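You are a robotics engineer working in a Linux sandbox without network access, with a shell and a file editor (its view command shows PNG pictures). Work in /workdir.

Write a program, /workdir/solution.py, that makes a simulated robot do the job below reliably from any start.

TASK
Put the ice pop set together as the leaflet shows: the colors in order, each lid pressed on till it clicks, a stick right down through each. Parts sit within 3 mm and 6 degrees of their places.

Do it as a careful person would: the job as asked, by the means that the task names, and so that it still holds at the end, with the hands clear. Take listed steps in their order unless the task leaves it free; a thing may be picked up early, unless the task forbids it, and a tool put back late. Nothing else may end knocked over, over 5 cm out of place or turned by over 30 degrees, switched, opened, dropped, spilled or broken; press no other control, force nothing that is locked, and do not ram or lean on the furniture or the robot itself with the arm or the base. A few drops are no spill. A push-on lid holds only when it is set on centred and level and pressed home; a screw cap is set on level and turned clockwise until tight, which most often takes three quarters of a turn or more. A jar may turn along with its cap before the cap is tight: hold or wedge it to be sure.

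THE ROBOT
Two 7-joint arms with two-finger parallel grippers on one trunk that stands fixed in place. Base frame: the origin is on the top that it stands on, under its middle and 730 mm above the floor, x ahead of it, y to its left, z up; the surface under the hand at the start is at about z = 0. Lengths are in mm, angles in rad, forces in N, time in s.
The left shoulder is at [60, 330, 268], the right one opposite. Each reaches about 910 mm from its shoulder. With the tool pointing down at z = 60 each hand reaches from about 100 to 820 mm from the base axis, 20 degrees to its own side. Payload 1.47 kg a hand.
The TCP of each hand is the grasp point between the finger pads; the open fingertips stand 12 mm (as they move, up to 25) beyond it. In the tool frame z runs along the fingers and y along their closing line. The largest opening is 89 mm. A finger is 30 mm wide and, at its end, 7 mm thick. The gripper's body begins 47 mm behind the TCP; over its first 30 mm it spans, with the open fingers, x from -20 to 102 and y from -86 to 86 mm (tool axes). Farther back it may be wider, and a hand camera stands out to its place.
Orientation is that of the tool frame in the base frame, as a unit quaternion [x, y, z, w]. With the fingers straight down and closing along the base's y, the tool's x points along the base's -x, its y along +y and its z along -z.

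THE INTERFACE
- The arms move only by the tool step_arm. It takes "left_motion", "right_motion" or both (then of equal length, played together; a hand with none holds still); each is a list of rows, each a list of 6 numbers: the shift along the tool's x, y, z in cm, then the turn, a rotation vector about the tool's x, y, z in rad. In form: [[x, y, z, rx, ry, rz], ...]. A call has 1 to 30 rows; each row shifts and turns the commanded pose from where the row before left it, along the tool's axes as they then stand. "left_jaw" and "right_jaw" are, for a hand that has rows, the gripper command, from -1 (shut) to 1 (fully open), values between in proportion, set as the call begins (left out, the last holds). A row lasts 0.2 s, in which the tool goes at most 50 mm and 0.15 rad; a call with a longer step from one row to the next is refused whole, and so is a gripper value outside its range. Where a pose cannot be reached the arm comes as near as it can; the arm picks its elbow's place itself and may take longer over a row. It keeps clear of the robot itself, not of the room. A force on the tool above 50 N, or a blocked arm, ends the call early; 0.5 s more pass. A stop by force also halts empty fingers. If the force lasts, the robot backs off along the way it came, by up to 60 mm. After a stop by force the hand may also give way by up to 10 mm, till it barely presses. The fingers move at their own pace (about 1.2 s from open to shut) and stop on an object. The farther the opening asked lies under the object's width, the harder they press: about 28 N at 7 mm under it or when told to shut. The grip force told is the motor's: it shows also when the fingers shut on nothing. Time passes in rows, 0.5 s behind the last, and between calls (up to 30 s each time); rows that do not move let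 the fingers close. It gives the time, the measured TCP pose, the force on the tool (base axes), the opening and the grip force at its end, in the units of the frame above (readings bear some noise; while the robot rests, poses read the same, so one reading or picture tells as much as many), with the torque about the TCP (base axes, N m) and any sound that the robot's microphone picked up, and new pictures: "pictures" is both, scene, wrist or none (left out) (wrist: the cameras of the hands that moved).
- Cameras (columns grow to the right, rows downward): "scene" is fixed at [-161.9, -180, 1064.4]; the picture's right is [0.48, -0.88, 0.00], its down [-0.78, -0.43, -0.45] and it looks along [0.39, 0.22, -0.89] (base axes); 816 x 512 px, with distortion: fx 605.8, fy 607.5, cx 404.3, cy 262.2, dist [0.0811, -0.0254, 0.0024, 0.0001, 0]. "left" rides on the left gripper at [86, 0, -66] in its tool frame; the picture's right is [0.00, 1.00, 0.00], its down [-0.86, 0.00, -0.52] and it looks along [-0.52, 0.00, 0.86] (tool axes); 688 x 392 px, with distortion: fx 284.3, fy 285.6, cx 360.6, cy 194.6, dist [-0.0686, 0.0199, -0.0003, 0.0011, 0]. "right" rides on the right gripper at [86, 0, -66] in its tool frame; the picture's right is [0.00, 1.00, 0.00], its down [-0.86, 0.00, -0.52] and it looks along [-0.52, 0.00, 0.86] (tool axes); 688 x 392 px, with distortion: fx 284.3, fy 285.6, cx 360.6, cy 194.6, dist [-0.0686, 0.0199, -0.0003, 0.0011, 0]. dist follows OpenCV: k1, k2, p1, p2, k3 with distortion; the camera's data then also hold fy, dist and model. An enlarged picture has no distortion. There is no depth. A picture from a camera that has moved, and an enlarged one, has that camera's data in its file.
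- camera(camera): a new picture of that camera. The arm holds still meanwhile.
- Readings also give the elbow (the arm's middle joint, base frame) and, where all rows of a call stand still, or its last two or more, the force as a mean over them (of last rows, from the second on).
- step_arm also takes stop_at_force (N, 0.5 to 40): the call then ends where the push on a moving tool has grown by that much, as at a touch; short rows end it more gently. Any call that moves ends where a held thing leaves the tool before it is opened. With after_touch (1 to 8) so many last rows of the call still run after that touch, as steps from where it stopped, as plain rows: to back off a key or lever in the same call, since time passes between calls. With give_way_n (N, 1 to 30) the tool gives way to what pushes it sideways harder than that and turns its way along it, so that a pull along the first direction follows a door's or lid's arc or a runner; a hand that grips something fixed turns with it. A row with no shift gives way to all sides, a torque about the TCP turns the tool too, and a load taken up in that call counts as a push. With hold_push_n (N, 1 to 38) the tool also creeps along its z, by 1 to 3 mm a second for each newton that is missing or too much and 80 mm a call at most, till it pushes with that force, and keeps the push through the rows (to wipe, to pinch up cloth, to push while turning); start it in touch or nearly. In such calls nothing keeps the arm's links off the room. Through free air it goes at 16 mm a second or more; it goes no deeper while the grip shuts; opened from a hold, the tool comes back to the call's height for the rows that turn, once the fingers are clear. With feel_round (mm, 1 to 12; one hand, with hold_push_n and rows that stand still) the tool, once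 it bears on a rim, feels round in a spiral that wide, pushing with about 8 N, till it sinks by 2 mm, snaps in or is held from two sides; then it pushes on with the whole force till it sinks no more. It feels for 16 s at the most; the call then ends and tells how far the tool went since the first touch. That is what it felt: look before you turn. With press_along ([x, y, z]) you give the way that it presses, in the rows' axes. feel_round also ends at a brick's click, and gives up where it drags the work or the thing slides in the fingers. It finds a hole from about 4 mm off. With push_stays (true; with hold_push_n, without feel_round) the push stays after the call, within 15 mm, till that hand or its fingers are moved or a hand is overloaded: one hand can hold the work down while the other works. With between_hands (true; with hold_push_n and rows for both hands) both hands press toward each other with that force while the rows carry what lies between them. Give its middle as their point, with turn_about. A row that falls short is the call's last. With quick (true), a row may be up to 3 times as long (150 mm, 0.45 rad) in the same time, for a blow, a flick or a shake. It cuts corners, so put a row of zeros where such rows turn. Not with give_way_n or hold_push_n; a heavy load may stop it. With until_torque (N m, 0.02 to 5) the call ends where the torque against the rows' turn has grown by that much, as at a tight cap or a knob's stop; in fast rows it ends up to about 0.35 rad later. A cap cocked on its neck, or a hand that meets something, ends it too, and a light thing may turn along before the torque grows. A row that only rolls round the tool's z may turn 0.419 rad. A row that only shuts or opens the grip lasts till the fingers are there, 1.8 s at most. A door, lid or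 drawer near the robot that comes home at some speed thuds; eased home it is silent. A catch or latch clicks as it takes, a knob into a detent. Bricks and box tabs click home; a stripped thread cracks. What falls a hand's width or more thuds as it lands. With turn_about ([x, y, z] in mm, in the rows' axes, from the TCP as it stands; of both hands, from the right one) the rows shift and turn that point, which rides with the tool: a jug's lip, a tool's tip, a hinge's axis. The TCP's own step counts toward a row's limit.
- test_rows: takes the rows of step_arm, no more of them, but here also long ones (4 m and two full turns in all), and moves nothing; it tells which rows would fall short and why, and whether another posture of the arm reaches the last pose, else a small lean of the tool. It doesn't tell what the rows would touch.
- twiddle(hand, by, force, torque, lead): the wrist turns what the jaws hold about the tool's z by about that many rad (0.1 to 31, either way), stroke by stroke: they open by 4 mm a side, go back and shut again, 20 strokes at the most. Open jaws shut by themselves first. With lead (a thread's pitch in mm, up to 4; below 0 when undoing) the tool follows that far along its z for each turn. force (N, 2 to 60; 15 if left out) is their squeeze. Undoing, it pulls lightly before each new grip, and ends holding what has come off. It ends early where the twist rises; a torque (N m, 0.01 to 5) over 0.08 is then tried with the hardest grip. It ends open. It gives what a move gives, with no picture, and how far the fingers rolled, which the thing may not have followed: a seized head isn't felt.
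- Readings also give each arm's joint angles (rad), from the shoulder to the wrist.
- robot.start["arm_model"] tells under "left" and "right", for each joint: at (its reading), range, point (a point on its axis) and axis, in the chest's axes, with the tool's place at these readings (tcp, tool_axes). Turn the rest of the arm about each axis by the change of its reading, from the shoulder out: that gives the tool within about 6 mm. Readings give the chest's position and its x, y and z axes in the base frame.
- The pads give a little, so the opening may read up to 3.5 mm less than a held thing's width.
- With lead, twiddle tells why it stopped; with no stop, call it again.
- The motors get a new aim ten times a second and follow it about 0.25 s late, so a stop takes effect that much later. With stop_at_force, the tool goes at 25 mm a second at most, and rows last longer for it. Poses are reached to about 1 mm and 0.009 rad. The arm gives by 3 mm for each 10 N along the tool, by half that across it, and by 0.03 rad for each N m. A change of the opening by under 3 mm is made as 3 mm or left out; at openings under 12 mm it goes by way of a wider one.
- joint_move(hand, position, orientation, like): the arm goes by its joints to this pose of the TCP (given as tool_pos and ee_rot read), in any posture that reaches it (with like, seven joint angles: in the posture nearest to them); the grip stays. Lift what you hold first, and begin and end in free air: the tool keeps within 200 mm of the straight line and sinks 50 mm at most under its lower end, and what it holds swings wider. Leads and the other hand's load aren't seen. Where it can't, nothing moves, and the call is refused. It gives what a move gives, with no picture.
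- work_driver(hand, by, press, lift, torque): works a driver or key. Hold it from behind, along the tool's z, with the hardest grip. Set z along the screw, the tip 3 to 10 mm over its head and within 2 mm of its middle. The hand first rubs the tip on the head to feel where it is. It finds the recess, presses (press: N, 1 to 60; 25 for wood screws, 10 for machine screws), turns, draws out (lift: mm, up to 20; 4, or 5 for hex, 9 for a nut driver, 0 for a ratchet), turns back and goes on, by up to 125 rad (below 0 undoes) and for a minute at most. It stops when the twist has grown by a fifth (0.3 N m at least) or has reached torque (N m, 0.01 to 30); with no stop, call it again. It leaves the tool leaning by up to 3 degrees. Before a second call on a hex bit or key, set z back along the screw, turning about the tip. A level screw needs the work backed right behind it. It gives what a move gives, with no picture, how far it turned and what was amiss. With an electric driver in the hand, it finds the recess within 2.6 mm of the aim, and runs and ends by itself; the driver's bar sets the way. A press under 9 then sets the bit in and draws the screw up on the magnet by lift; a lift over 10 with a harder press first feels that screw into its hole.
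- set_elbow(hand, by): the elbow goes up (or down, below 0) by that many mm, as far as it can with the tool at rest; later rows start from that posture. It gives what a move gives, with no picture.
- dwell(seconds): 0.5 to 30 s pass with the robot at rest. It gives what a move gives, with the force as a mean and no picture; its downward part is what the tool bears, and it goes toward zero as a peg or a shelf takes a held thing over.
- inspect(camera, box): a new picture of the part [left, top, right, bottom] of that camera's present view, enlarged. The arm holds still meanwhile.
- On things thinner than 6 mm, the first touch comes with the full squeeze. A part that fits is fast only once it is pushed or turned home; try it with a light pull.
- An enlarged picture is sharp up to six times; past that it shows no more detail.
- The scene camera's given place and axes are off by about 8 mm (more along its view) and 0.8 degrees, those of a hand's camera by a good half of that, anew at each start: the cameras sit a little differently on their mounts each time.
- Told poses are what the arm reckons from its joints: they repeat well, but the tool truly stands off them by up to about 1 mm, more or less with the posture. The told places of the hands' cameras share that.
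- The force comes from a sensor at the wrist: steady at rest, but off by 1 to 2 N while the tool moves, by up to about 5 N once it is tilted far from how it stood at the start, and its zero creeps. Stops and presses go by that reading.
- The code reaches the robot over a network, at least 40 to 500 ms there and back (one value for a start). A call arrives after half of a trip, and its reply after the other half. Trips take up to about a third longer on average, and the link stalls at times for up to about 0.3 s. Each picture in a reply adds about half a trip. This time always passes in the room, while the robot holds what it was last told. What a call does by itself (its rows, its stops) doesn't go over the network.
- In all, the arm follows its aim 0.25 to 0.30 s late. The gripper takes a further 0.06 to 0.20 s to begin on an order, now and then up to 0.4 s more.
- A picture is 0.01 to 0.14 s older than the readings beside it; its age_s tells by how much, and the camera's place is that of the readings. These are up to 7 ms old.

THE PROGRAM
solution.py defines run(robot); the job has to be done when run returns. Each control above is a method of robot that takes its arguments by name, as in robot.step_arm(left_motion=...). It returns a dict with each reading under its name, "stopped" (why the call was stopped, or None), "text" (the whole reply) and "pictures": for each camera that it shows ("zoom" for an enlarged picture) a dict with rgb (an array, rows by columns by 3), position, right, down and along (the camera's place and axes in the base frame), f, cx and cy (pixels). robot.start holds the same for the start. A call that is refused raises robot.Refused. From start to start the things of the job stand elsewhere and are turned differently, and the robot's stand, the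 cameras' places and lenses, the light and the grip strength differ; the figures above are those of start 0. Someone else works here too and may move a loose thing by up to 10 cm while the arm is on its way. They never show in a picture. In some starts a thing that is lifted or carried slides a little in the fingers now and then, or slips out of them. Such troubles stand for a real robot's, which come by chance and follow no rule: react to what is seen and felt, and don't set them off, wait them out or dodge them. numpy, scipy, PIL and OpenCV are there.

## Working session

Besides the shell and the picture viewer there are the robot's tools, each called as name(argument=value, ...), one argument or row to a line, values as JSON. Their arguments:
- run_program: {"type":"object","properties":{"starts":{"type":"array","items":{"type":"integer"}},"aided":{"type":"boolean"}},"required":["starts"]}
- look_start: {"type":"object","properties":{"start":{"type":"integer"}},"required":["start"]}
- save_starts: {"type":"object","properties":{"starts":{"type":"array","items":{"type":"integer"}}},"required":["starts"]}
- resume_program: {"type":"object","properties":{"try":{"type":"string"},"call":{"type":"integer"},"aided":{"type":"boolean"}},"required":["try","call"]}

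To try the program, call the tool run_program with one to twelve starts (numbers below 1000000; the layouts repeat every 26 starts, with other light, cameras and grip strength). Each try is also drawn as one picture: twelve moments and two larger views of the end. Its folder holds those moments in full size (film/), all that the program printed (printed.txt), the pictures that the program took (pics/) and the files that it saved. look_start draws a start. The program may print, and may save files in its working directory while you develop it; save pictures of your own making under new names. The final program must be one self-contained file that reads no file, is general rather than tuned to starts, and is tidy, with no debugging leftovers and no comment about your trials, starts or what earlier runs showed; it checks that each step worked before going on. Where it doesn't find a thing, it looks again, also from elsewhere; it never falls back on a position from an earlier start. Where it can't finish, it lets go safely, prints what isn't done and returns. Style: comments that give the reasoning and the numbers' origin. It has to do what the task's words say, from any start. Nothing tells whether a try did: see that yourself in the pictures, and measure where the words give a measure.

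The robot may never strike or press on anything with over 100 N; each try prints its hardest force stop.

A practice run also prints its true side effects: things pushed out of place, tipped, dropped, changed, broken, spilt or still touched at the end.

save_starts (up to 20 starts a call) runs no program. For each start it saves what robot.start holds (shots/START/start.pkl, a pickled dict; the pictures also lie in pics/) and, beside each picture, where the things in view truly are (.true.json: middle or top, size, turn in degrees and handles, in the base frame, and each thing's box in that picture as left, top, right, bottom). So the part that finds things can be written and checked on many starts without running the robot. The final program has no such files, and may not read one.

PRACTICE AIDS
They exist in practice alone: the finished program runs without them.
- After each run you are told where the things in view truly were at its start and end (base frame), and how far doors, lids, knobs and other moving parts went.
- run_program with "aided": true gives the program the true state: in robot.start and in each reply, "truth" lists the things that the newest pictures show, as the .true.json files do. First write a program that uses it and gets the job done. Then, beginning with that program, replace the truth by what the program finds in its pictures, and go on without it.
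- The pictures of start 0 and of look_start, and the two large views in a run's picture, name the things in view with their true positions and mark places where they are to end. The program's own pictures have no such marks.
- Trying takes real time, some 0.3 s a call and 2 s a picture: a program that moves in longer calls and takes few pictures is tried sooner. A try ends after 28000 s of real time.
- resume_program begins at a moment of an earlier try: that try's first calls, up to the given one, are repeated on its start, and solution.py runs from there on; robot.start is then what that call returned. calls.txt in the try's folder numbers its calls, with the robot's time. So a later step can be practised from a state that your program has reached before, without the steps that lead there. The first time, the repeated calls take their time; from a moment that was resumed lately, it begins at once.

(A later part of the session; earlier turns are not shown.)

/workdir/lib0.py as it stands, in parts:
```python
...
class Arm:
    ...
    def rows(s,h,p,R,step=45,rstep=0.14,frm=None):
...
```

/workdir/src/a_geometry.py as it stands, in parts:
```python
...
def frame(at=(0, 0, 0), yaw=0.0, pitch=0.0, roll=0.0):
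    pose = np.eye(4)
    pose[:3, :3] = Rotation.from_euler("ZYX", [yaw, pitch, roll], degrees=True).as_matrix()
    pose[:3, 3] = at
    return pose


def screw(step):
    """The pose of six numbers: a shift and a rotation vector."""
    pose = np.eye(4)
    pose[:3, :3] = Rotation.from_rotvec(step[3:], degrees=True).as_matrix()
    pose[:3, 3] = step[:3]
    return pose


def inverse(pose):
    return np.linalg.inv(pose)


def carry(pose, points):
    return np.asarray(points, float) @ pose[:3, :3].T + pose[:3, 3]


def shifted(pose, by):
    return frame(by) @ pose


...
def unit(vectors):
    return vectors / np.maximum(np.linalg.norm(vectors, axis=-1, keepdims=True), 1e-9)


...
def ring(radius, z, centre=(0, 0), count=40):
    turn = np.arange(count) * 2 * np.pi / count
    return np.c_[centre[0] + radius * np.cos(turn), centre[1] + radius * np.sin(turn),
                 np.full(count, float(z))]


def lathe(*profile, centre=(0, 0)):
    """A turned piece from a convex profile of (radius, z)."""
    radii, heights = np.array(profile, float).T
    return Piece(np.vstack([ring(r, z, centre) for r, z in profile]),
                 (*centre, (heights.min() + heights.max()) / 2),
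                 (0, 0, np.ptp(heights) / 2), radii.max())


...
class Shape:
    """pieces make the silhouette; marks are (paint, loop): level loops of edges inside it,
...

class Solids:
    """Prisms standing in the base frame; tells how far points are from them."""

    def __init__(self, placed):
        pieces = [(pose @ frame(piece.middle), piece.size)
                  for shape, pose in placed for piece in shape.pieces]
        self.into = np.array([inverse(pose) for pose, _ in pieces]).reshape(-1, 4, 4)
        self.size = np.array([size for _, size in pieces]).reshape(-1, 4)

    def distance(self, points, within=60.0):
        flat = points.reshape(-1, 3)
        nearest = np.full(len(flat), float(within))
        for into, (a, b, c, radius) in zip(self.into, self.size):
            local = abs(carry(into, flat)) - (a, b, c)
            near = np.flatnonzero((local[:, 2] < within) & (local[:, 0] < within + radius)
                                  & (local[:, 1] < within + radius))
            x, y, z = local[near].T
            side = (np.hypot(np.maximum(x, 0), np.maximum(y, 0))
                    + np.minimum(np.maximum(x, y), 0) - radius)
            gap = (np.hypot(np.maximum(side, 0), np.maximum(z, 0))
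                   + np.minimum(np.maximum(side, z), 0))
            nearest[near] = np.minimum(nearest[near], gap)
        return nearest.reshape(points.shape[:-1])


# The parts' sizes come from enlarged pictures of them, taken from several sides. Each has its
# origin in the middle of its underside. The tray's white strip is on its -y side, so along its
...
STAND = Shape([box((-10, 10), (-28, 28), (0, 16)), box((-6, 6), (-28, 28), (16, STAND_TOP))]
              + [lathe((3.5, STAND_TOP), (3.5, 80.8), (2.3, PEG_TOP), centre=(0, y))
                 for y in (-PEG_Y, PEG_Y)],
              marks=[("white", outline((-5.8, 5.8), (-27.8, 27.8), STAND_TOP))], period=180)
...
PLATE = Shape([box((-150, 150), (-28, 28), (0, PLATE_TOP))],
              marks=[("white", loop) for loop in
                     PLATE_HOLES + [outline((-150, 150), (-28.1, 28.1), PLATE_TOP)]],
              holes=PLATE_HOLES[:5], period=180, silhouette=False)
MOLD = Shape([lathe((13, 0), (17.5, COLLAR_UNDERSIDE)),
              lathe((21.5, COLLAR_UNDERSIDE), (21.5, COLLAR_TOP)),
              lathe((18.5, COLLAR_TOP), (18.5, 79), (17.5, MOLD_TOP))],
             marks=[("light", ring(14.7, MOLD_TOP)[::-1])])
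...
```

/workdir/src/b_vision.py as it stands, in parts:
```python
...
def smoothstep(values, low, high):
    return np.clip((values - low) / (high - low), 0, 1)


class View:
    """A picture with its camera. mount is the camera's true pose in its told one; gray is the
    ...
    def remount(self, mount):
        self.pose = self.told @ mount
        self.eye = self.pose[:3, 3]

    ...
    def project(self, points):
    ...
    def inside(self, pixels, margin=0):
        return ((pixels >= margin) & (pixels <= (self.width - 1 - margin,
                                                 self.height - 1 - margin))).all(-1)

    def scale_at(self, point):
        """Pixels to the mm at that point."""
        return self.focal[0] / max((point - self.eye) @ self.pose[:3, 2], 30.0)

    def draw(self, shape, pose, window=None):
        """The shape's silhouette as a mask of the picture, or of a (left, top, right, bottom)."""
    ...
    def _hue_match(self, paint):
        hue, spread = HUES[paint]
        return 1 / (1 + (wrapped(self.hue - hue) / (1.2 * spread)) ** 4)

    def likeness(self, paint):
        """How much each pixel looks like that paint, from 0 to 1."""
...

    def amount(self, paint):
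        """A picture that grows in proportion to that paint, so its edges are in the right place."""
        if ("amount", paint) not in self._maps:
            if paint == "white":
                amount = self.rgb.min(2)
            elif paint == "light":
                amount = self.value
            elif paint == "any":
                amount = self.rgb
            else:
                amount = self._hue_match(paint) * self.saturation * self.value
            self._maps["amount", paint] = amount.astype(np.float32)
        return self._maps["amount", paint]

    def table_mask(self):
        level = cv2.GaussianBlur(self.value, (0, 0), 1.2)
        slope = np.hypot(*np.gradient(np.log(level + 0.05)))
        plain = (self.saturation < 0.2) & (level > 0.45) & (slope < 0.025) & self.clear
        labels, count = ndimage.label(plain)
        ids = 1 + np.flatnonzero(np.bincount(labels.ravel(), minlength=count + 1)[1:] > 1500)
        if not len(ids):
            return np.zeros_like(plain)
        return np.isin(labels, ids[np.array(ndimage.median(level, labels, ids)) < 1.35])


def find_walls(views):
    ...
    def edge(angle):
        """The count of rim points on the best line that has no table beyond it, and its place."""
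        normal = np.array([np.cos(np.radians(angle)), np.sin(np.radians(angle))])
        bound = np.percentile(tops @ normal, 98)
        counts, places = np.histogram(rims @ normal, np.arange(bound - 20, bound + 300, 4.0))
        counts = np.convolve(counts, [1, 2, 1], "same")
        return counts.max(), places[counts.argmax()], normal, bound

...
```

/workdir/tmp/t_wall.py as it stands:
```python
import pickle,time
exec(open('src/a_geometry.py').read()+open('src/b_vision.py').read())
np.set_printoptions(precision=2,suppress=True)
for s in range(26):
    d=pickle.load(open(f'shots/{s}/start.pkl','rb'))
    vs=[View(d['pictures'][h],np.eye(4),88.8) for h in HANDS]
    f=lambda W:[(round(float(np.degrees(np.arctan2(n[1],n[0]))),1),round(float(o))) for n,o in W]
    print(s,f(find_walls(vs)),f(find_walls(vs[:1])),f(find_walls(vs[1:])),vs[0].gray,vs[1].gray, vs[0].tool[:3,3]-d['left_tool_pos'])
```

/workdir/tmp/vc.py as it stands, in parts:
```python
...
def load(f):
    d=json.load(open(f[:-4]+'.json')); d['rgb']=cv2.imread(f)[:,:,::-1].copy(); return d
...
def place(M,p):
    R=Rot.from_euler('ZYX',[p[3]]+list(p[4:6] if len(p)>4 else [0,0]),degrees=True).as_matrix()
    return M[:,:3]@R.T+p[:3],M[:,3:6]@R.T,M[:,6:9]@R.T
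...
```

View /workdir/tmp/a.png

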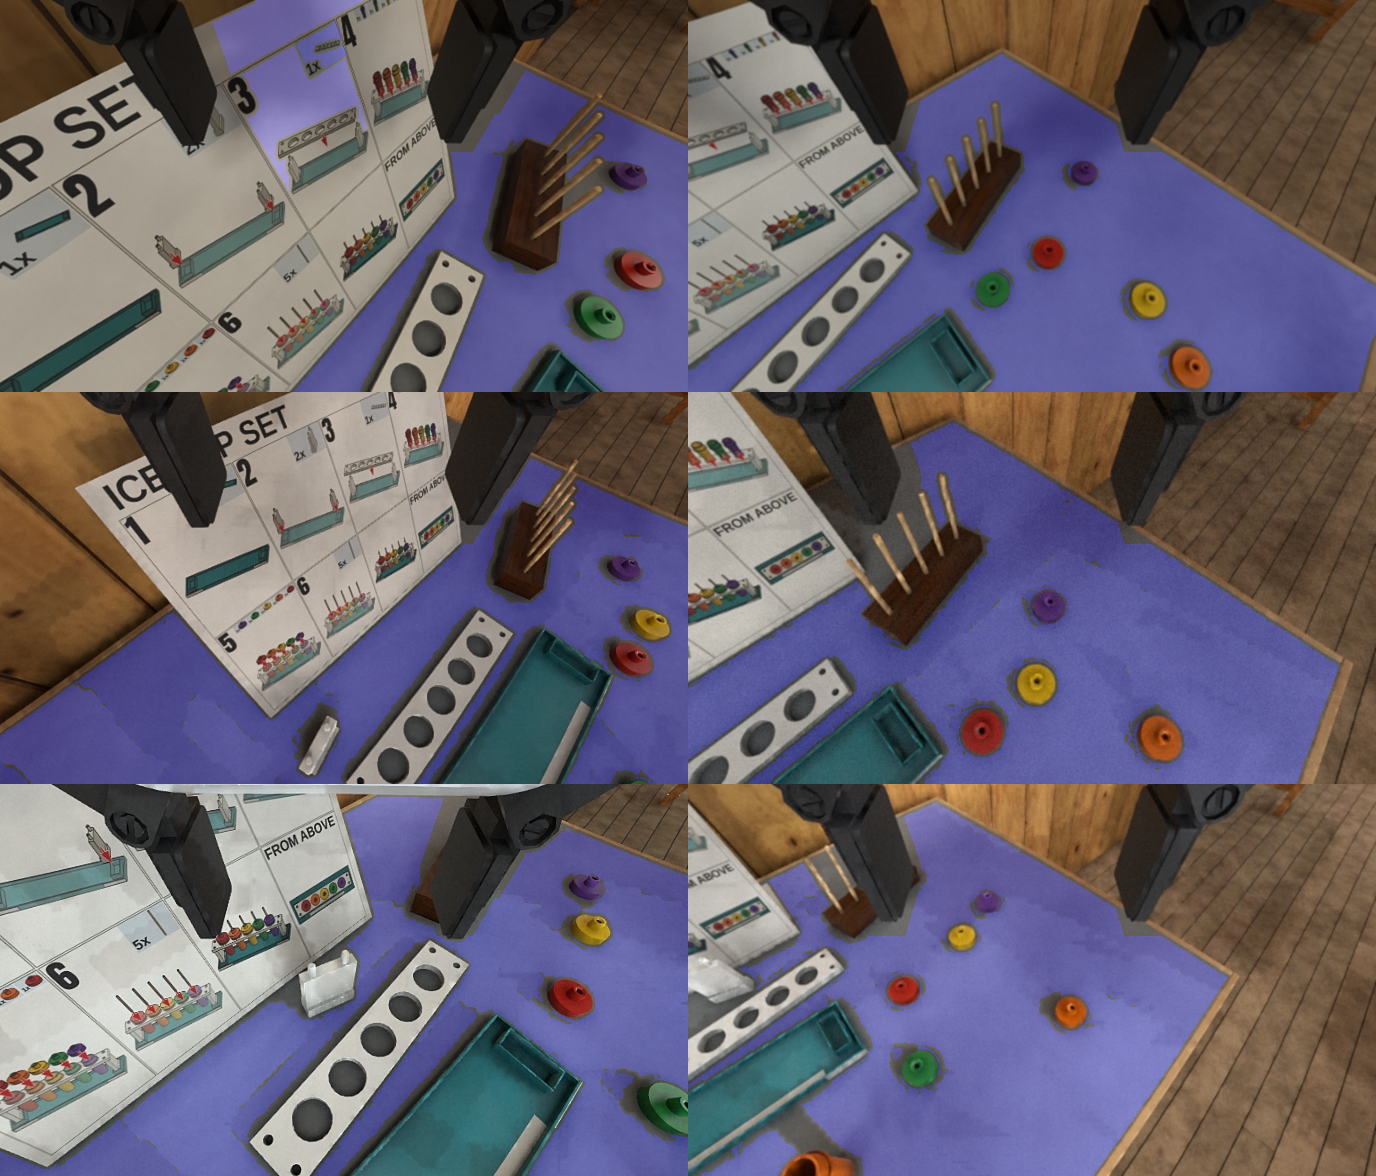

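```bash
cd /workdir && python - <<'E'
import re
s=open('src/b_vision.py').read()
s=s.replace("labels, ids)) < 1.35])","labels, ids)) < 1.22])")
s=s.replace('''        """The count of rim points on the best line that has no table beyond it, and its place."""
        normal = np.array([np.cos(np.radians(angle)), np.sin(np.radians(angle))])
        bound = np.percentile(tops @ normal, 98)
        counts, places = np.histogram(rims @ normal, np.arange(bound - 20, bound + 300, 4.0))
''','''        """The count of rim points on the best line with little table beyond it, and its place."""
        normal = np.array([np.cos(np.radians(angle)), np.sin(np.radians(angle))])
        most, bound = np.percentile(tops @ normal, [88, 98])
        counts, places = np.histogram(rims @ normal, np.arange(most, bound + 300, 4.0))
''')
open('src/b_vision.py','w').write(s)
s=open('src/a_geometry.py').read()
old=s[s.index("class Solids:"):s.index("# The parts' sizes come")]
new='''class Thing:
    """A part or a piece of the room. grip is its pose in the tool while a hand holds it."""

    def __init__(self, name, shape, paint=None, pose=None):
        self.name, self.shape, self.paint, self.pose = name, shape, paint, pose
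        self.grip = None
        self.seated = False

    def at(self, pose):
        return Thing(self.name, self.shape, self.paint, pose)

    @property
    def middle(self):
        return carry(self.pose, self.shape.middle)


class Solids:
    """The prisms round the pieces of some things; tells how far points are from them."""

    def __init__(self, things):
        pieces = [(thing.pose, piece) for thing in things for piece in thing.shape.pieces]
        self.poses = np.array([pose for pose, _ in pieces]).reshape(-1, 4, 4)
        self.middles = np.array([carry(pose, piece.middle) for pose, piece in pieces]).reshape(-1, 3)
        self.sizes = np.array([piece.size for _, piece in pieces]).reshape(-1, 4)
        halves = self.sizes[:, :3] + self.sizes[:, 3:] * (1, 1, 0)
        self.extents = (abs(self.poses[:, :3, :3]) @ halves[..., None])[..., 0]

    def distance(self, points, within=60.0):
        """Distances beyond within are told as within; inside a prism they are below zero."""
        flat = points.reshape(-1, 3)
        nearest = np.full(len(flat), float(within))
        columns = np.ascontiguousarray(flat.T)
        lows, highs = self.middles - self.extents - within, self.middles + self.extents + within
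        for k in np.flatnonzero((lows < flat.max(0)).all(1) & (highs > flat.min(0)).all(1)):
            near = np.flatnonzero(((columns > lows[k, :, None]) & (columns < highs[k, :, None])).all(0))
            x, y, z = (abs((flat[near] - self.middles[k]) @ self.poses[k, :3, :3]) - self.sizes[k, :3]).T
            side = (np.hypot(np.maximum(x, 0), np.maximum(y, 0))
                    + np.minimum(np.maximum(x, y), 0) - self.sizes[k, 3])
            gap = (np.hypot(np.maximum(side, 0), np.maximum(z, 0))
                   + np.minimum(np.maximum(side, z), 0))
            nearest[near] = np.minimum(nearest[near], gap)
        return nearest.reshape(points.shape[:-1])

    def hide(self, points, eye, step=4.0):
        """Whether the way from each point to the eye is blocked."""
        if not len(points):
            return np.zeros(0, bool)
        ways = eye - points
        lengths = np.linalg.norm(ways, axis=1)[:, None]
        along = np.minimum(np.arange(step + 1, lengths.max(), step), lengths - 20) / lengths
        return (self.distance(points[:, None] + along[..., None] * ways[:, None], 3.0) < 1.5).any(1)


'''
s=s.replace(old,new)
open('src/a_geometry.py','w').write(s)
E
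cat > src/c_fitting.py <<'E'


# ---------------------------------------------------------------------------------------------
# Measuring: a part's edges are fitted to those in the pictures
# ---------------------------------------------------------------------------------------------

def sample(image, pixels, outside=0.0):
    """The image at an array of pixels (rows x columns x 2), interpolated."""
    return cv2.remap(image, pixels.astype(np.float32), None, cv2.INTER_LINEAR,
                     borderMode=cv2.BORDER_CONSTANT, borderValue=[outside] * 4)


class Edges:
    """Points on the edges that a view should show of a thing: where they lie on the thing, the
    way inward in the picture and the paint that lies that way."""

    def __init__(self, view, thing, others):
        shape, pose = thing.shape, thing.pose
        loops = [(paint, loop, False) for paint, loop in shape.marks]
        for piece in shape.pieces if shape.silhouette else ():
            pixels = view.project(carry(pose, piece.corners)).astype(np.float32)
            order = cv2.convexHull(pixels, clockwise=True, returnPoints=False)[:, 0]
            loops.append((thing.paint, piece.corners[order], True))
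        covered = view.draw(shape, pose)
        spacing = max(1.0, 3.0 / view.scale_at(thing.middle))
        points, normals, paints = [], [], []
        for paint, loop, is_silhouette in loops:
            loop = np.vstack([loop, loop[:1]])
            run = np.r_[0, np.cumsum(np.linalg.norm(np.diff(loop, axis=0), axis=1))]
            stops = np.arange(spacing / 2, run[-1], max(spacing, run[-1] / 300))
            here, ahead = (np.column_stack([np.interp(stops + by, run, c) for c in loop.T])
                           for by in (0, 0.02))
            pixels = view.project(carry(pose, here))
            way = view.project(carry(pose, ahead)) - pixels
            inward = unit(way)[:, ::-1] * (1, -1)
            keep = view.inside(pixels, 6) & (sample(view.clear.astype(np.uint8), pixels[None])[0] > 0)
            keep &= np.linalg.norm(way, axis=1) > 0.004 * view.scale_at(thing.middle)   # not end on
            if is_silhouette:
                keep &= sample(covered, (pixels - 2.5 * inward)[None])[0] == 0
            points.append(here[keep])
            normals.append(inward[keep])
            paints += [paint] * int(keep.sum())
        points, normals = np.vstack(points), np.vstack(normals)
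        keep = ~others.hide(carry(pose, points), view.eye)
        self.view, self.points, self.normals = view, points[keep], normals[keep]
        self.paints = np.array(paints, dtype=str)[keep]

    def steps(self, pixels, blur, coarse=False):
        """By how much the paint rises inward, at rows of trial pixels for the points."""
        rise = np.zeros(pixels.shape[:2], np.float32)
        for paint in set(self.paints):
            mine = self.paints == paint
            slopes = sample(self.view.slopes(paint, blur, coarse), pixels[:, mine])
            half = slopes.shape[2] // 2
            across = (slopes[..., :half] * self.normals[mine, :1]
                      + slopes[..., half:] * self.normals[mine, 1:])
            rise[:, mine] = across[..., 0] if half == 1 else np.linalg.norm(across, axis=2)
        return rise

    def match(self, pose, reach):
        """Looks up to reach pixels to both sides for the true edge; near ones count for more."""
        pixels = self.view.project(carry(pose, self.points))
        offsets = np.arange(-reach - 1, reach + 1.01, 0.5)
        rise = self.steps(pixels + offsets[:, None, None] * self.normals, 0.8)
        before, here, after = rise[:-2], rise[1:-1], rise[2:]
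        merit = here * ((here >= before) & (here > after)) / (1 + (offsets[1:-1, None] / reach * 2) ** 2)
        pick = merit.argmax(0), np.arange(len(pixels))
        bend = np.minimum(before[pick] - 2 * here[pick] + after[pick], -1e-6)
        found = offsets[1:-1][pick[0]] + 0.25 * (before[pick] - after[pick]) / bend
        self.found = pixels + np.clip(found, -reach - 1, reach + 1)[:, None] * self.normals
        self.weight = smoothstep(here[pick], 0.02, 0.08) * (merit[pick] > 0)

    def misses(self, pose):
        return ((self.view.project(carry(pose, self.points)) - self.found) * self.normals).sum(1)


class Doubt:
    """How far a thing may be from its pose: standard deviations along and round the axes of a
    frame. By default that is the thing's own frame."""

    def __init__(self, thing, spread, about=None):
        self.spread = np.maximum(np.array(spread, float), 1e-3)
        self.about = thing.pose if about is None else about
        self.within = inverse(self.about) @ thing.pose

    def pose(self, step):
        return self.about @ screw(step) @ self.within


def snap(edges, doubt):
    """The step within the doubt that lays most edge points on edges: a random search that
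    narrows round its best, on ever sharper pictures. It needs no close first guess."""
    random = np.random.default_rng(0)
    best = np.zeros(6)
    for narrowing in (1.6, 0.45, 0.15):
        def pixels_at(step):
            return edges.view.project(carry(doubt.pose(step), edges.points))
        pixels = pixels_at(best)
        flow = np.array([pixels_at(best + 0.1 * change) - pixels for change in np.diag(doubt.spread)]) * 10
        trials = random.normal(0, narrowing, (900, 6)) * (np.arange(900) > 0)[:, None]
        blur = np.clip(0.2 * narrowing * np.sqrt((flow ** 2).sum((0, 2)).mean()), 1.0, 8.0)
        rise = edges.steps(pixels + np.tensordot(trials, flow, 1), round(blur), coarse=True)
        doubtful = ((best / doubt.spread + trials) ** 2).sum(1)
        best = best + trials[(np.sqrt(np.maximum(rise, 0)).mean(1) - 0.002 * doubtful).argmax()] * doubt.spread
    return best


def fit(views, thing, others, spread, about=None, mount=None):
    """Gives the thing's pose and the share of its edge that lies on an edge of the pictures.
    With mount, the camera's mount is fitted as well and comes as a third result."""
    doubt = Doubt(thing, spread, about)
    scale = np.r_[doubt.spread, [3.0] * 3, [0.6] * 3][:6 if mount is None else 12]
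    state = np.zeros(len(scale))
    groups = []
    for view in views:
        edges = Edges(view, thing, others)
        if len(edges.points) >= 15:
            loose = doubt if mount is None else Doubt(thing, (5, 5, 3, 0.5, 0.5, 1.5))
            step = snap(edges, loose)
            edges = Edges(view, thing.at(loose.pose(step)), others)
            if len(edges.points) >= 15:
                edges.match(loose.pose(step), 4)
                groups.append(edges)
                state[:6] = step if mount is None else 0
    if not groups:
        return (thing.pose, 0.0) + (() if mount is None else (mount,))

    def misses(state):
        if mount is not None:
            for view in views:
                view.remount(mount @ screw(state[6:]))
        pose = doubt.pose(state[:6])
        return np.concatenate([edges.misses(pose) for edges in groups])

    for tolerances in ((6, 3, 1.5), (1.5, 1, 0.8), (0.8, 0.8, 0.8)):
        weight = np.concatenate([edges.weight for edges in groups])
        for tolerance in tolerances:
            now = misses(state)
            slope = np.column_stack([misses(state + 0.01 * change) - now for change in np.diag(scale)]) * 100
            # Neighbouring points err together, so ten of them count as one of half a pixel.
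            trust = weight / (1 + (now / tolerance) ** 2) * 0.4
            state = state - scale * np.linalg.solve(slope.T * trust @ slope + np.eye(len(scale)),
                                                    slope.T * trust @ now + state / scale)
        misses(state)
        pose = doubt.pose(state[:6])
        groups = [edges for edges in (Edges(edges.view, thing.at(pose), others) for edges in groups)
                  if len(edges.points)]
        if not groups:
            return (thing.pose, 0.0) + (() if mount is None else (mount,))
        for edges in groups:
            edges.match(pose, 3)
    share = np.concatenate([edges.weight * (abs(edges.misses(pose))
                                            < 0.8 + 0.2 * edges.view.scale_at(thing.middle))
                            for edges in groups]).mean()
    return (pose, share) + (() if mount is None else (mount @ screw(state[6:]),))
E
python - <<'E'
s=open('/workdir/src/b_vision.py').read()
old=s[s.index("    def amount(self, paint):"):s.index("    def table_mask(self):")]
new='''    def slopes(self, paint, blur, coarse):
        """The height of steps in that paint, along the columns and along the rows. The likeness
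        ignores shading, which suits a coarse search; the plain amount puts edges where they are."""
        key = "slopes", paint, blur, coarse
        if key not in self._maps:
            if paint == "light":
                amount = self.value
            elif paint == "wood":
                amount = cv2.merge([self.value, 2 * self.saturation * self.value])
            elif paint == "white":
                amount = self.rgb.min(2)
            elif coarse:
                amount = self.likeness(paint)
            else:
                amount = self._hue_match(paint) * self.saturation * self.value
            amount = cv2.GaussianBlur(amount.astype(np.float32), (0, 0), blur)
            self._maps[key] = np.dstack(np.gradient(amount, axis=(1, 0))) * np.float32(2.5 * np.hypot(blur, 1))
        return self._maps[key]

'''
s=s.replace(old,new)
open('/workdir/src/b_vision.py','w').write(s)
E
cat > tmp/dev.py <<'E'
import json,glob,pickle,time,sys,os
exec(''.join(open(f).read() for f in sorted(glob.glob('/workdir/src/[a-y]_*.py'))))
np.set_printoptions(precision=2,suppress=True,linewidth=170)
def loadpic(f):
    d=json.load(open(f[:-4]+'.json')); d['rgb']=cv2.imread(f)[:,:,::-1].copy(); return d
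def overlay(view,things,others=None,rgb=None,scale=1):
    im=np.clip(view.rgb*view.gray,0,255).astype(np.uint8)[:,:,::-1].copy() if rgb is None else rgb[:,:,::-1].copy()
    im=cv2.resize(im,None,fx=scale,fy=scale,interpolation=cv2.INTER_CUBIC)
    for t in things:
        e=Edges(view,t,others or Solids([]))
        if not len(e.points): continue
        e.match(t.pose,3); m=e.misses(t.pose); p=view.project(carry(t.pose,e.points))
        for q,w,mm in zip(p,e.weight,m):
            cv2.circle(im,tuple(np.rint(((q+.5)*scale-.5)*16).astype(int)),12,(0,255,0) if w>.5 and abs(mm)<1 else ((0,255,255) if w>.5 else (255,0,255)),-1,cv2.LINE_AA,4)
    return im[::-1,::-1]
def sheet(ims,cols,out='/workdir/tmp/a.png'):
    H=max(i.shape[0] for i in ims); W=max(i.shape[1] for i in ims)
    ims=[np.pad(i,((0,H-i.shape[0]),(0,W-i.shape[1]),(0,0))) for i in ims]
    while len(ims)%cols: ims.append(ims[0]*0)
    cv2.imwrite(out,np.vstack([np.hstack(ims[i:i+cols]) for i in range(0,len(ims),cols)]))
def p6(p): return np.r_[p[:3,3],Rotation.from_matrix(p[:3,:3]).as_euler('ZYX',degrees=True)]
def s6(p): return np.r_[p[:3,3],Rotation.from_matrix(p[:3,:3]).as_rotvec(degrees=True)]
E
cat > tmp/t_fit.py <<'E'
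exec(open('tmp/dev.py').read())
D='runs/009_start0/pics/'
g=View(loadpic(D+'000_left.png'),np.eye(4),88.8).gray
V=lambda n,m:View(loadpic(D+'%03d_zoom.png'%n),m,88.8,g)
none=Solids([])
t=time.time()
vs=[V(n,np.eye(4)) for n in (5,8,12,15,19)]
plate=Thing('plate',PLATE,'white',frame((407,-1,0),-94))
pose,share,m=fit(vs,plate,none,(10,10,1,.2,.2,3),mount=np.eye(4))
print(p6(pose),share,s6(m),time.time()-t)
ims=[overlay(vs[0],[plate.at(pose)])]
mold=Thing('mold',MOLD,'red',frame((452,246,0.7)))
vs=[V(n,m) for n in (37,40,44)]
for vv in ([vs[0]],[vs[1]],[vs[2]],vs):
    t=time.time(); pose,share=fit(vv,mold,none,(4,4,.5,.1,.1,0)); print(p6(pose),share,time.time()-t)
ims+=[overlay(v,[mold.at(pose)]) for v in vs]
st=Thing('stand',STAND,'white',frame((362,300,0.7),70-90))
vs=[V(n,m) for n in (23,26,30,33)]
for y in (70,-20):
  st.pose=frame((362,300,0.7),y)
  for vv in [[v] for v in vs]+[vs]:
    t=time.time(); pose,share=fit(vv,st,none,(4,4,.5,.1,.1,4)); print(p6(pose),share,time.time()-t)
  if share>.5: ims+=[overlay(v,[st.at(pose)]) for v in vs]
sheet(ims,2)
E
python tmp/t_wall.py | cut -c1-110; python tmp/t_fit.py
```

```text
0 [(0.0, 695)] [(0.0, 695)] [(0.0, 698)] [101.56 100.12  96.13] [74.67 71.52 70.  ] [-0.07 -0.75  0.33]
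1 [(1.0, 752)] [(0.5, 752)] [(1.0, 754)] [81.35 73.53 66.61] [83.98 78.7  69.37] [-0.38 -0.8   0.12]
2 [(-0.5, 740)] [(-0.5, 739)] [(-0.5, 751)] [85.41 81.97 81.27] [94.98 93.07 93.68] [-0.54  0.18  0.13]
3 [(44.5, 587), (-45.5, 904)] [(45.0, 589), (-45.0, 919)] [(45.0, 603), (-45.0, 903)] [77.82 74.59 72.54] [88.
4 [(-0.5, 756)] [(-0.5, 735)] [(0.0, 753)] [137.43 124.78 114.  ] [110.01  96.57  87.04] [-0.52 -0.18  0.43]
5 [(0.5, 755)] [(-0.5, 753)] [(0.5, 751)] [77.43 76.96 76.8 ] [96.44 88.3  80.59] [ 0.77  0.23 -0.04]
6 [(44.5, 501), (-45.5, 903)] [(45.0, 897), (-45.0, 911)] [(45.0, 493), (-45.0, 900)] [92.04 90.14 83.08] [87.
7 [(0.0, 749)] [(0.5, 747)] [(-0.5, 739)] [118.13 115.81 111.66] [102.22  99.92  96.8 ] [-0.45  0.03  0.2 ]
8 [(0.5, 744)] [(0.0, 753)] [(0.5, 746)] [87.81 86.33 80.58] [83.22 79.18 74.1 ] [0.64 0.5  0.05]
9 [(0.5, 748)] [(-0.5, 740)] [(1.0, 745)] [90.94 85.26 75.75] [93.63 85.02 73.64] [0.51 0.84 0.35]
10 [(0.0, 741)] [(0.0, 739)] [(0.5, 731)] [103.51 103.91  99.59] [92.22 86.29 80.08] [ 0.43 -0.16 -0.12]
11 [(-1.0, 749)] [(0.0, 752)] [(-0.5, 748)] [88.61 83.95 78.97] [107.74 105.2  100.58] [ 0.52 -0.96  0.3 ]
12 [(45.5, 577), (-44.5, 997)] [(45.5, 579), (-44.5, 975)] [(45.5, 578), (-44.5, 998)] [95.13 96.67 94.02] [10
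13 [(0.5, 756)] [(0.5, 756)] [(0.0, 741)] [113.94 105.72  98.94] [97.51 87.58 79.74] [0.62 0.13 0.09]
14 [(0.0, 746)] [(-0.5, 739)] [(0.0, 747)] [107.68 100.21  90.08] [86.97 82.3  75.54] [-0.64  0.07  0.17]
15 [(0.0, 751)] [(-1.0, 743)] [(0.0, 748)] [96.68 93.38 86.69] [85.86 80.67 71.59] [ 0.26 -0.23  0.28]
16 [(0.0, 740)] [(0.0, 746)] [(0.0, 740)] [113.76 105.54  93.96] [85.   78.74 69.84] [-0.26  0.39 -0.05]
17 [(0.0, 750)] [(1.0, 758)] [(0.0, 746)] [95.83 92.77 89.48] [111.95 106.12 101.69] [0.96 0.36 0.45]
18 [(45.5, 590), (-44.5, 1021)] [(45.5, 591), (-44.5, 996)] [(45.5, 618), (-44.5, 1021)] [89.83 84.01 75.57] [
19 [(-0.5, 748)] [(-0.5, 746)] [(-0.5, 747)] [82.88 76.79 71.38] [100.78  91.45  85.22] [ 0.32 -0.71  0.19]
20 [(-1.0, 743)] [(-1.0, 743)] [(1.5, 724)] [118.29 121.35 120.21] [113.5  114.42 112.6 ] [ 0.62 -0.53  0.03]
21 [(-0.5, 744)] [(-0.5, 746)] [(0.0, 742)] [92.85 92.05 87.42] [103.25 100.45  94.86] [ 0.87 -0.2  -0.17]
22 [(-0.5, 749)] [(0.5, 760)] [(-0.5, 750)] [76.21 73.81 70.78] [72.03 66.35 60.59] [ 0.81 -0.52  0.25]
23 [(0.0, 745)] [(0.0, 757)] [(0.0, 744)] [92.23 85.14 82.32] [84.1  76.97 70.82] [-0.64 -0.35  0.05]
24 [(0.0, 750)] [(0.0, 749)] [(0.0, 746)] [115.76 113.35 111.08] [105.01 105.69 103.  ] [0.85 0.56 0.36]
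25 [(0.0, 744)] [(0.0, 745)] [(-0.5, 750)] [99.73 95.82 92.13] [88.73 87.67 83.7 ] [ 0.11 -0.5   0.11]
[403.83   0.8    0.63 -95.19   0.11   0.2 ] 0.9765396 [ 0.68 -0.5  -1.68 -0.01 -0.46 -0.34] 0.9041941165924072
[449.07 247.16   1.35   0.    -0.01  -0.  ] 0.95594716 0.06851506233215332
[448.79 247.33   1.67  -0.    -0.06   0.02] 0.884273 0.09158658981323242
[449.28 248.17   1.32  -0.    -0.12   0.05] 0.8057743 0.11634111404418945
[449.06 247.66   1.41  -0.    -0.1    0.15] 0.6504237 0.15229153633117676
[363.53 296.69   0.73  66.92  -0.07   0.01] 0.9809513 0.08858227729797363
[363.53 297.56   0.74  66.96  -0.18  -0.03] 0.7739618 0.11357283592224121
[364.12 295.84   1.16  66.84  -0.13   0.01] 0.94255626 0.10802197456359863
[363.18 297.09  -0.2   66.57  -0.26  -0.01] 0.8389714 0.10831928253173828
[363.24 296.52   1.45  66.45  -0.27   0.03] 0.7036005 0.22036218643188477
[348.77 307.33   0.72 -19.85  -0.01  -0.  ] 0.046272155 0.05794644355773926
[342.15 303.49   0.69 -15.63  -0.01   0.  ] 0.23224734 0.06591677665710449
[358.34 292.48   0.72 -19.93  -0.     0.01] 0.11050517 0.07239222526550293
[362.89 302.06   0.76 -21.68  -0.     0.01] 0.07258646 0.06219935417175293
[362.62 301.84   1.19 -21.63  -0.04   0.03] 0.037889518 0.23511075973510742
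```

View /workdir/tmp/a.png

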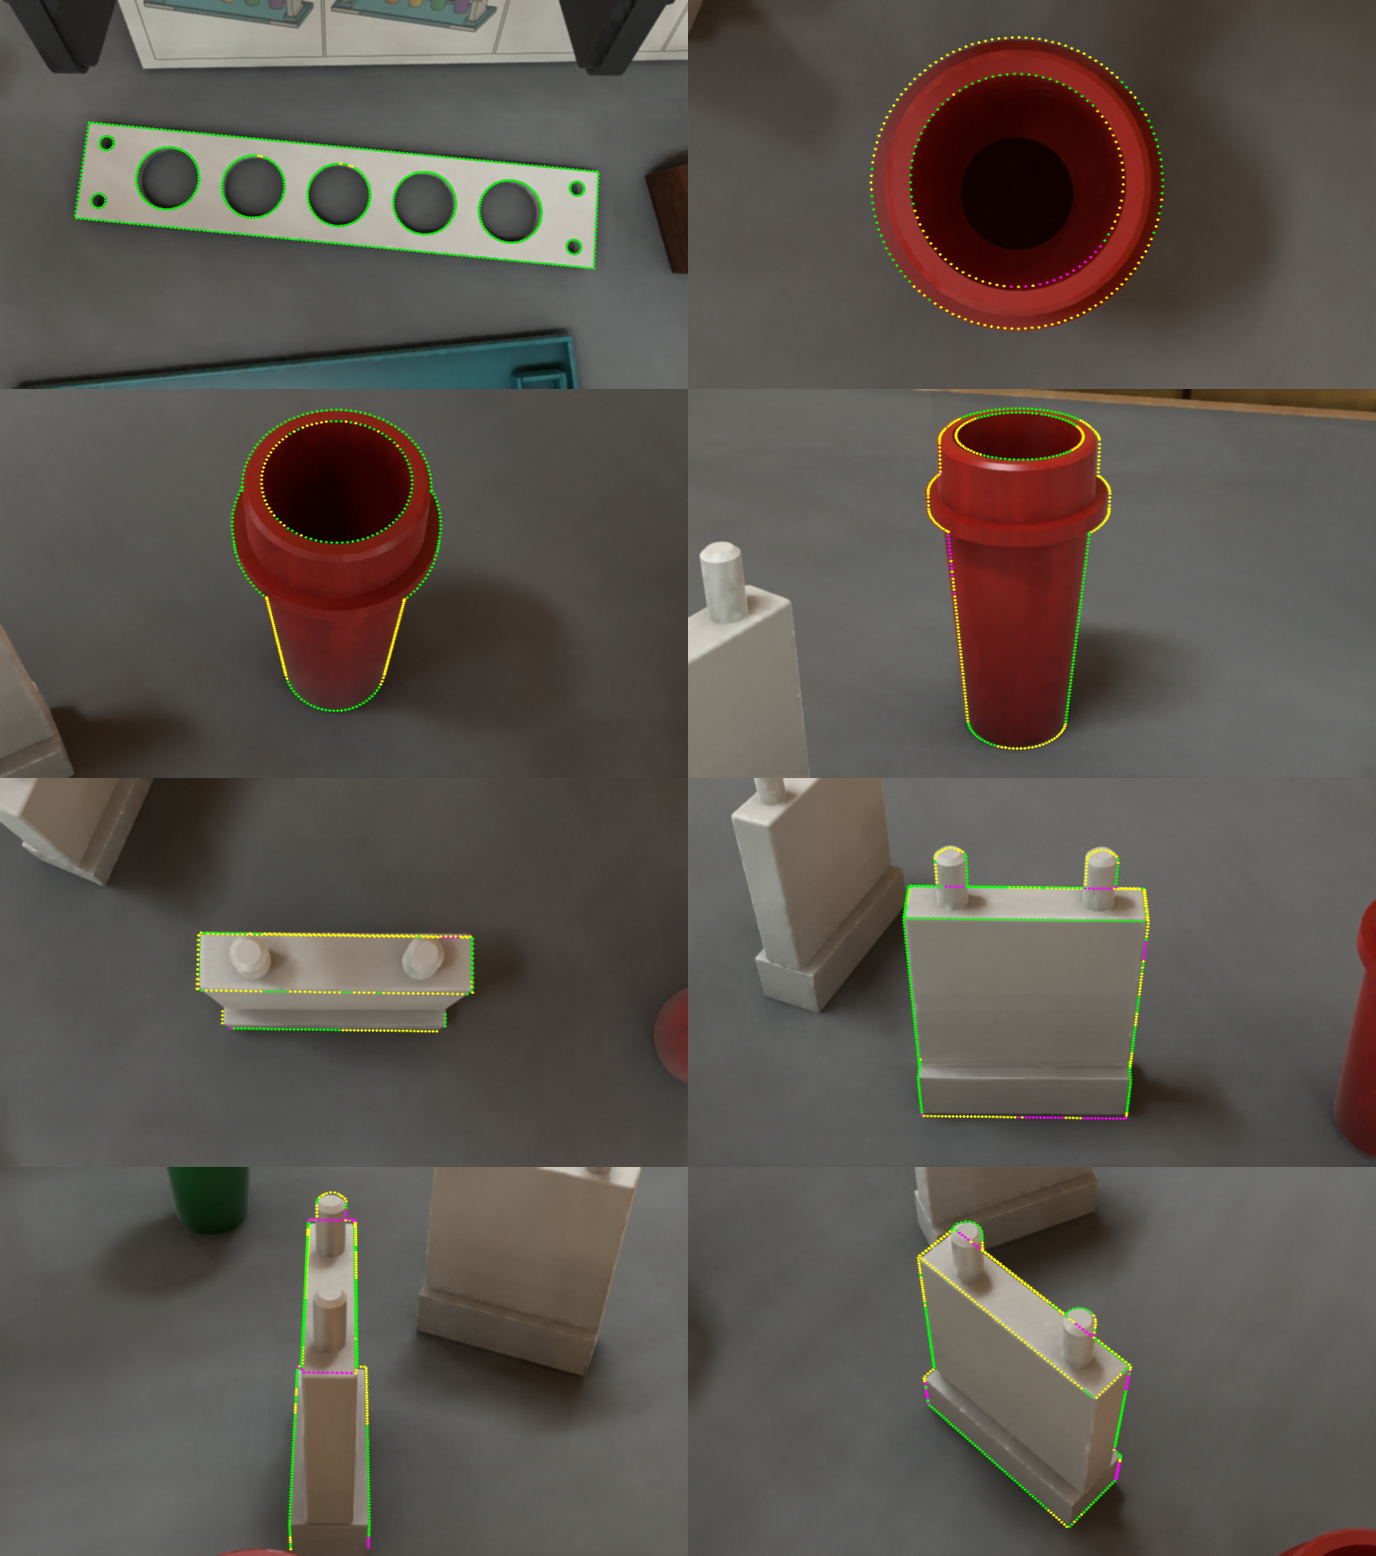

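```bash
cd /workdir && cat > tmp/t_dim.py <<'E'
exec(open('tmp/dev.py').read())
from scipy.optimize import least_squares
none=Solids([])
def dims(make,g0,paint,pose,vs,spread,name):
    g=np.array(g0,float)
    poses=[pose]*len(vs)
    for it in range(5):
        th=Thing('x',make(g),paint,pose)
        poses=[fit([v],th.at(p),none,spread)[0] for v,p in zip(vs,poses)]
        Es=[Edges(v,th.at(p),none) for v,p in zip(vs,poses)]
        for e,p in zip(Es,poses): e.match(p,4)
        # residual: distance of found pts to nearest model edge pt along normal
        def res(x):
            t=Thing('x',make(x[:len(g)]),paint); out=[]
            for k,(e,p) in enumerate(zip(Es,poses)):
                pp=shifted(p,np.r_[x[len(g)+2*k:len(g)+2*k+2],0])
                n=Edges(e.view,t.at(pp),none); px=e.view.project(carry(pp,n.points))
                d=np.linalg.norm(e.found[:,None]-px[None],axis=2)+20*(1-e.normals@n.normals.T); j=d.argmin(1)
                out.append(((e.found-px[j])*n.normals[j]).sum(1)*e.weight)
            return np.r_[np.concatenate(out),(x[:len(g)]-g0)*1.0]
        x=np.r_[g,np.zeros(2*len(vs))]
        r=res(x); J=np.column_stack([(res(x+.1*d)-res(x-.1*d))/.2 for d in np.eye(len(x))]); w=1/(1+(r/1.0)**2); w[-len(g):]=1
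        x=x-np.linalg.solve(J.T*w@J+1e-3*np.eye(len(x)),J.T*w@r); g=x[:len(g)]
    print(name,g,np.sqrt(np.median(r**2)),[p6(p)[:4] for p in poses])
    return [overlay(v,[Thing('x',make(g),paint,p)]) for v,p in zip(vs,poses)]
D='runs/009_start0/pics/'
g=View(loadpic(D+'000_left.png'),np.eye(4),88.8).gray
V=lambda n,m:View(loadpic(D+'%03d_zoom.png'%n),m,88.8,g)
m=screw([0.68,-0.5,-1.68,-0.01,-0.46,-0.34])
mk=lambda g:Shape([lathe((g[0],0),(g[1],g[2])),lathe((g[3],g[2]),(g[3],g[4])),lathe((g[5],g[4]),(g[5],79),(g[5]-1,80))],marks=[("light", ring(g[6], 80)[::-1])])
ims=dims(mk,[13,17.5,62,21.5,66,18.5,14.7],'red',frame((449,247.5,.7)),[V(n,m) for n in (37,40,44)],(2,2,.5,0,0,0),'mold')
D='runs/006_start0/pics/'
g=View(loadpic(D+'000_right.png'),np.eye(4),88.8).gray
print(sorted(os.path.basename(f) for f in glob.glob(D+'*.png')))
vs=[View(loadpic(f),np.eye(4),88.8,g) for f in sorted(glob.glob(D+'*zoom.png')) if int(f[-12:-9])<=38]
pose,share,m=fit(vs,Thing('plate',PLATE,'white',frame((407,-1,0),-94)),none,(10,10,1,.2,.2,3),mount=np.eye(4)); print(p6(pose),share,s6(m))
mk=lambda g:Shape([lathe((g[0],0),(g[0],g[1])),lathe((g[2],12),(g[2],24))],marks=[("light", ring(g[3], g[4],count=20)[::-1])])
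ims+=dims(mk,[22,12,8,3.5,22],'red',frame((262,-292,.7)),[V(n,m) for n in (93,96,100)],(3,3,.5,0,0,0),'lid')
sheet(ims,2)
tr=Thing('tray',TRAY,'teal',frame((260,24,.7),-84)); ims=[]
for f in sorted(glob.glob(D+'*.png')):
    if 60<=int(os.path.basename(f)[:3])<=90:
        v=View(loadpic(f),m,88.8,g); p,sh=fit([v],tr,none,(3,3,.3,0,0,.5)); print(f,p6(p),sh); ims.append(overlay(v,[tr.at(p)]))
sheet(ims,2,'tmp/b.png')
E
python tmp/t_dim.py
```

```text
mold [13.21 18.18 61.72 21.47 66.15 18.49 14.93] 0.20497129857537705 [array([449.08, 247.16,   1.39,  -0.  ]), array([449.  , 247.56,   1.31,  -0.  ]), array([450.17, 248.25,   0.95,   0.  ])]
['000_left.png', '000_right.png', '000_scene.png', '004_zoom.png', '008_zoom.png', '011_zoom.png', '015_zoom.png', '018_zoom.png', '022_zoom.png', '026_zoom.png', '030_zoom.png', '034_zoom.png', '035_right.png', '038_zoom.png', '039_right.png', '043_zoom.png', '046_zoom.png', '050_zoom.png', '053_zoom.png', '057_zoom.png', '060_zoom.png', '064_zoom.png', '067_zoom.png', '071_zoom.png', '074_zoom.png', '078_zoom.png', '082_zoom.png', '085_zoom.png', '089_zoom.png', '093_zoom.png', '096_zoom.png', '100_zoom.png', '103_zoom.png', '107_zoom.png', '110_zoom.png', '114_right.png', '116_right.png', '119_right.png', '121_right.png']
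[405.08   1.33   0.84 -95.62   0.14   0.23] 0.98200715 [ 1.75 -1.84  1.65 -0.17 -0.3   0.43]
lid [22.03 12.    8.    3.51 21.92] 0.21824021637437827 [array([ 262.29, -291.73,    2.95,    0.  ]), array([ 261.62, -291.9 ,    2.67,   -0.  ]), array([ 261.74, -291.41,    2.47,   -0.  ])]
runs/006_start0/pics/060_zoom.png [260.   24.    0.7 -84.    0.    0. ] 0.0
runs/006_start0/pics/064_zoom.png [259.    24.14   0.6  -84.72  -0.     0.  ] 1.0
runs/006_start0/pics/067_zoom.png [259.26  24.02   0.64 -84.7    0.     0.  ] 1.0
runs/006_start0/pics/071_zoom.png [258.91  24.02   0.69 -84.65   0.    -0.  ] 0.82191783
runs/006_start0/pics/074_zoom.png [260.17  24.42   0.7  -84.62   0.     0.  ] 1.0
runs/006_start0/pics/078_zoom.png [260.79  24.31   0.71 -84.69   0.     0.  ] 1.0
runs/006_start0/pics/082_zoom.png [260.29  24.75   0.64 -84.65   0.     0.  ] 0.8343569
runs/006_start0/pics/085_zoom.png [259.85  24.12   0.43 -84.72   0.    -0.  ] 0.8007449
runs/006_start0/pics/089_zoom.png [260.77  24.25   0.33 -84.85   0.    -0.  ] 0.70642203
```

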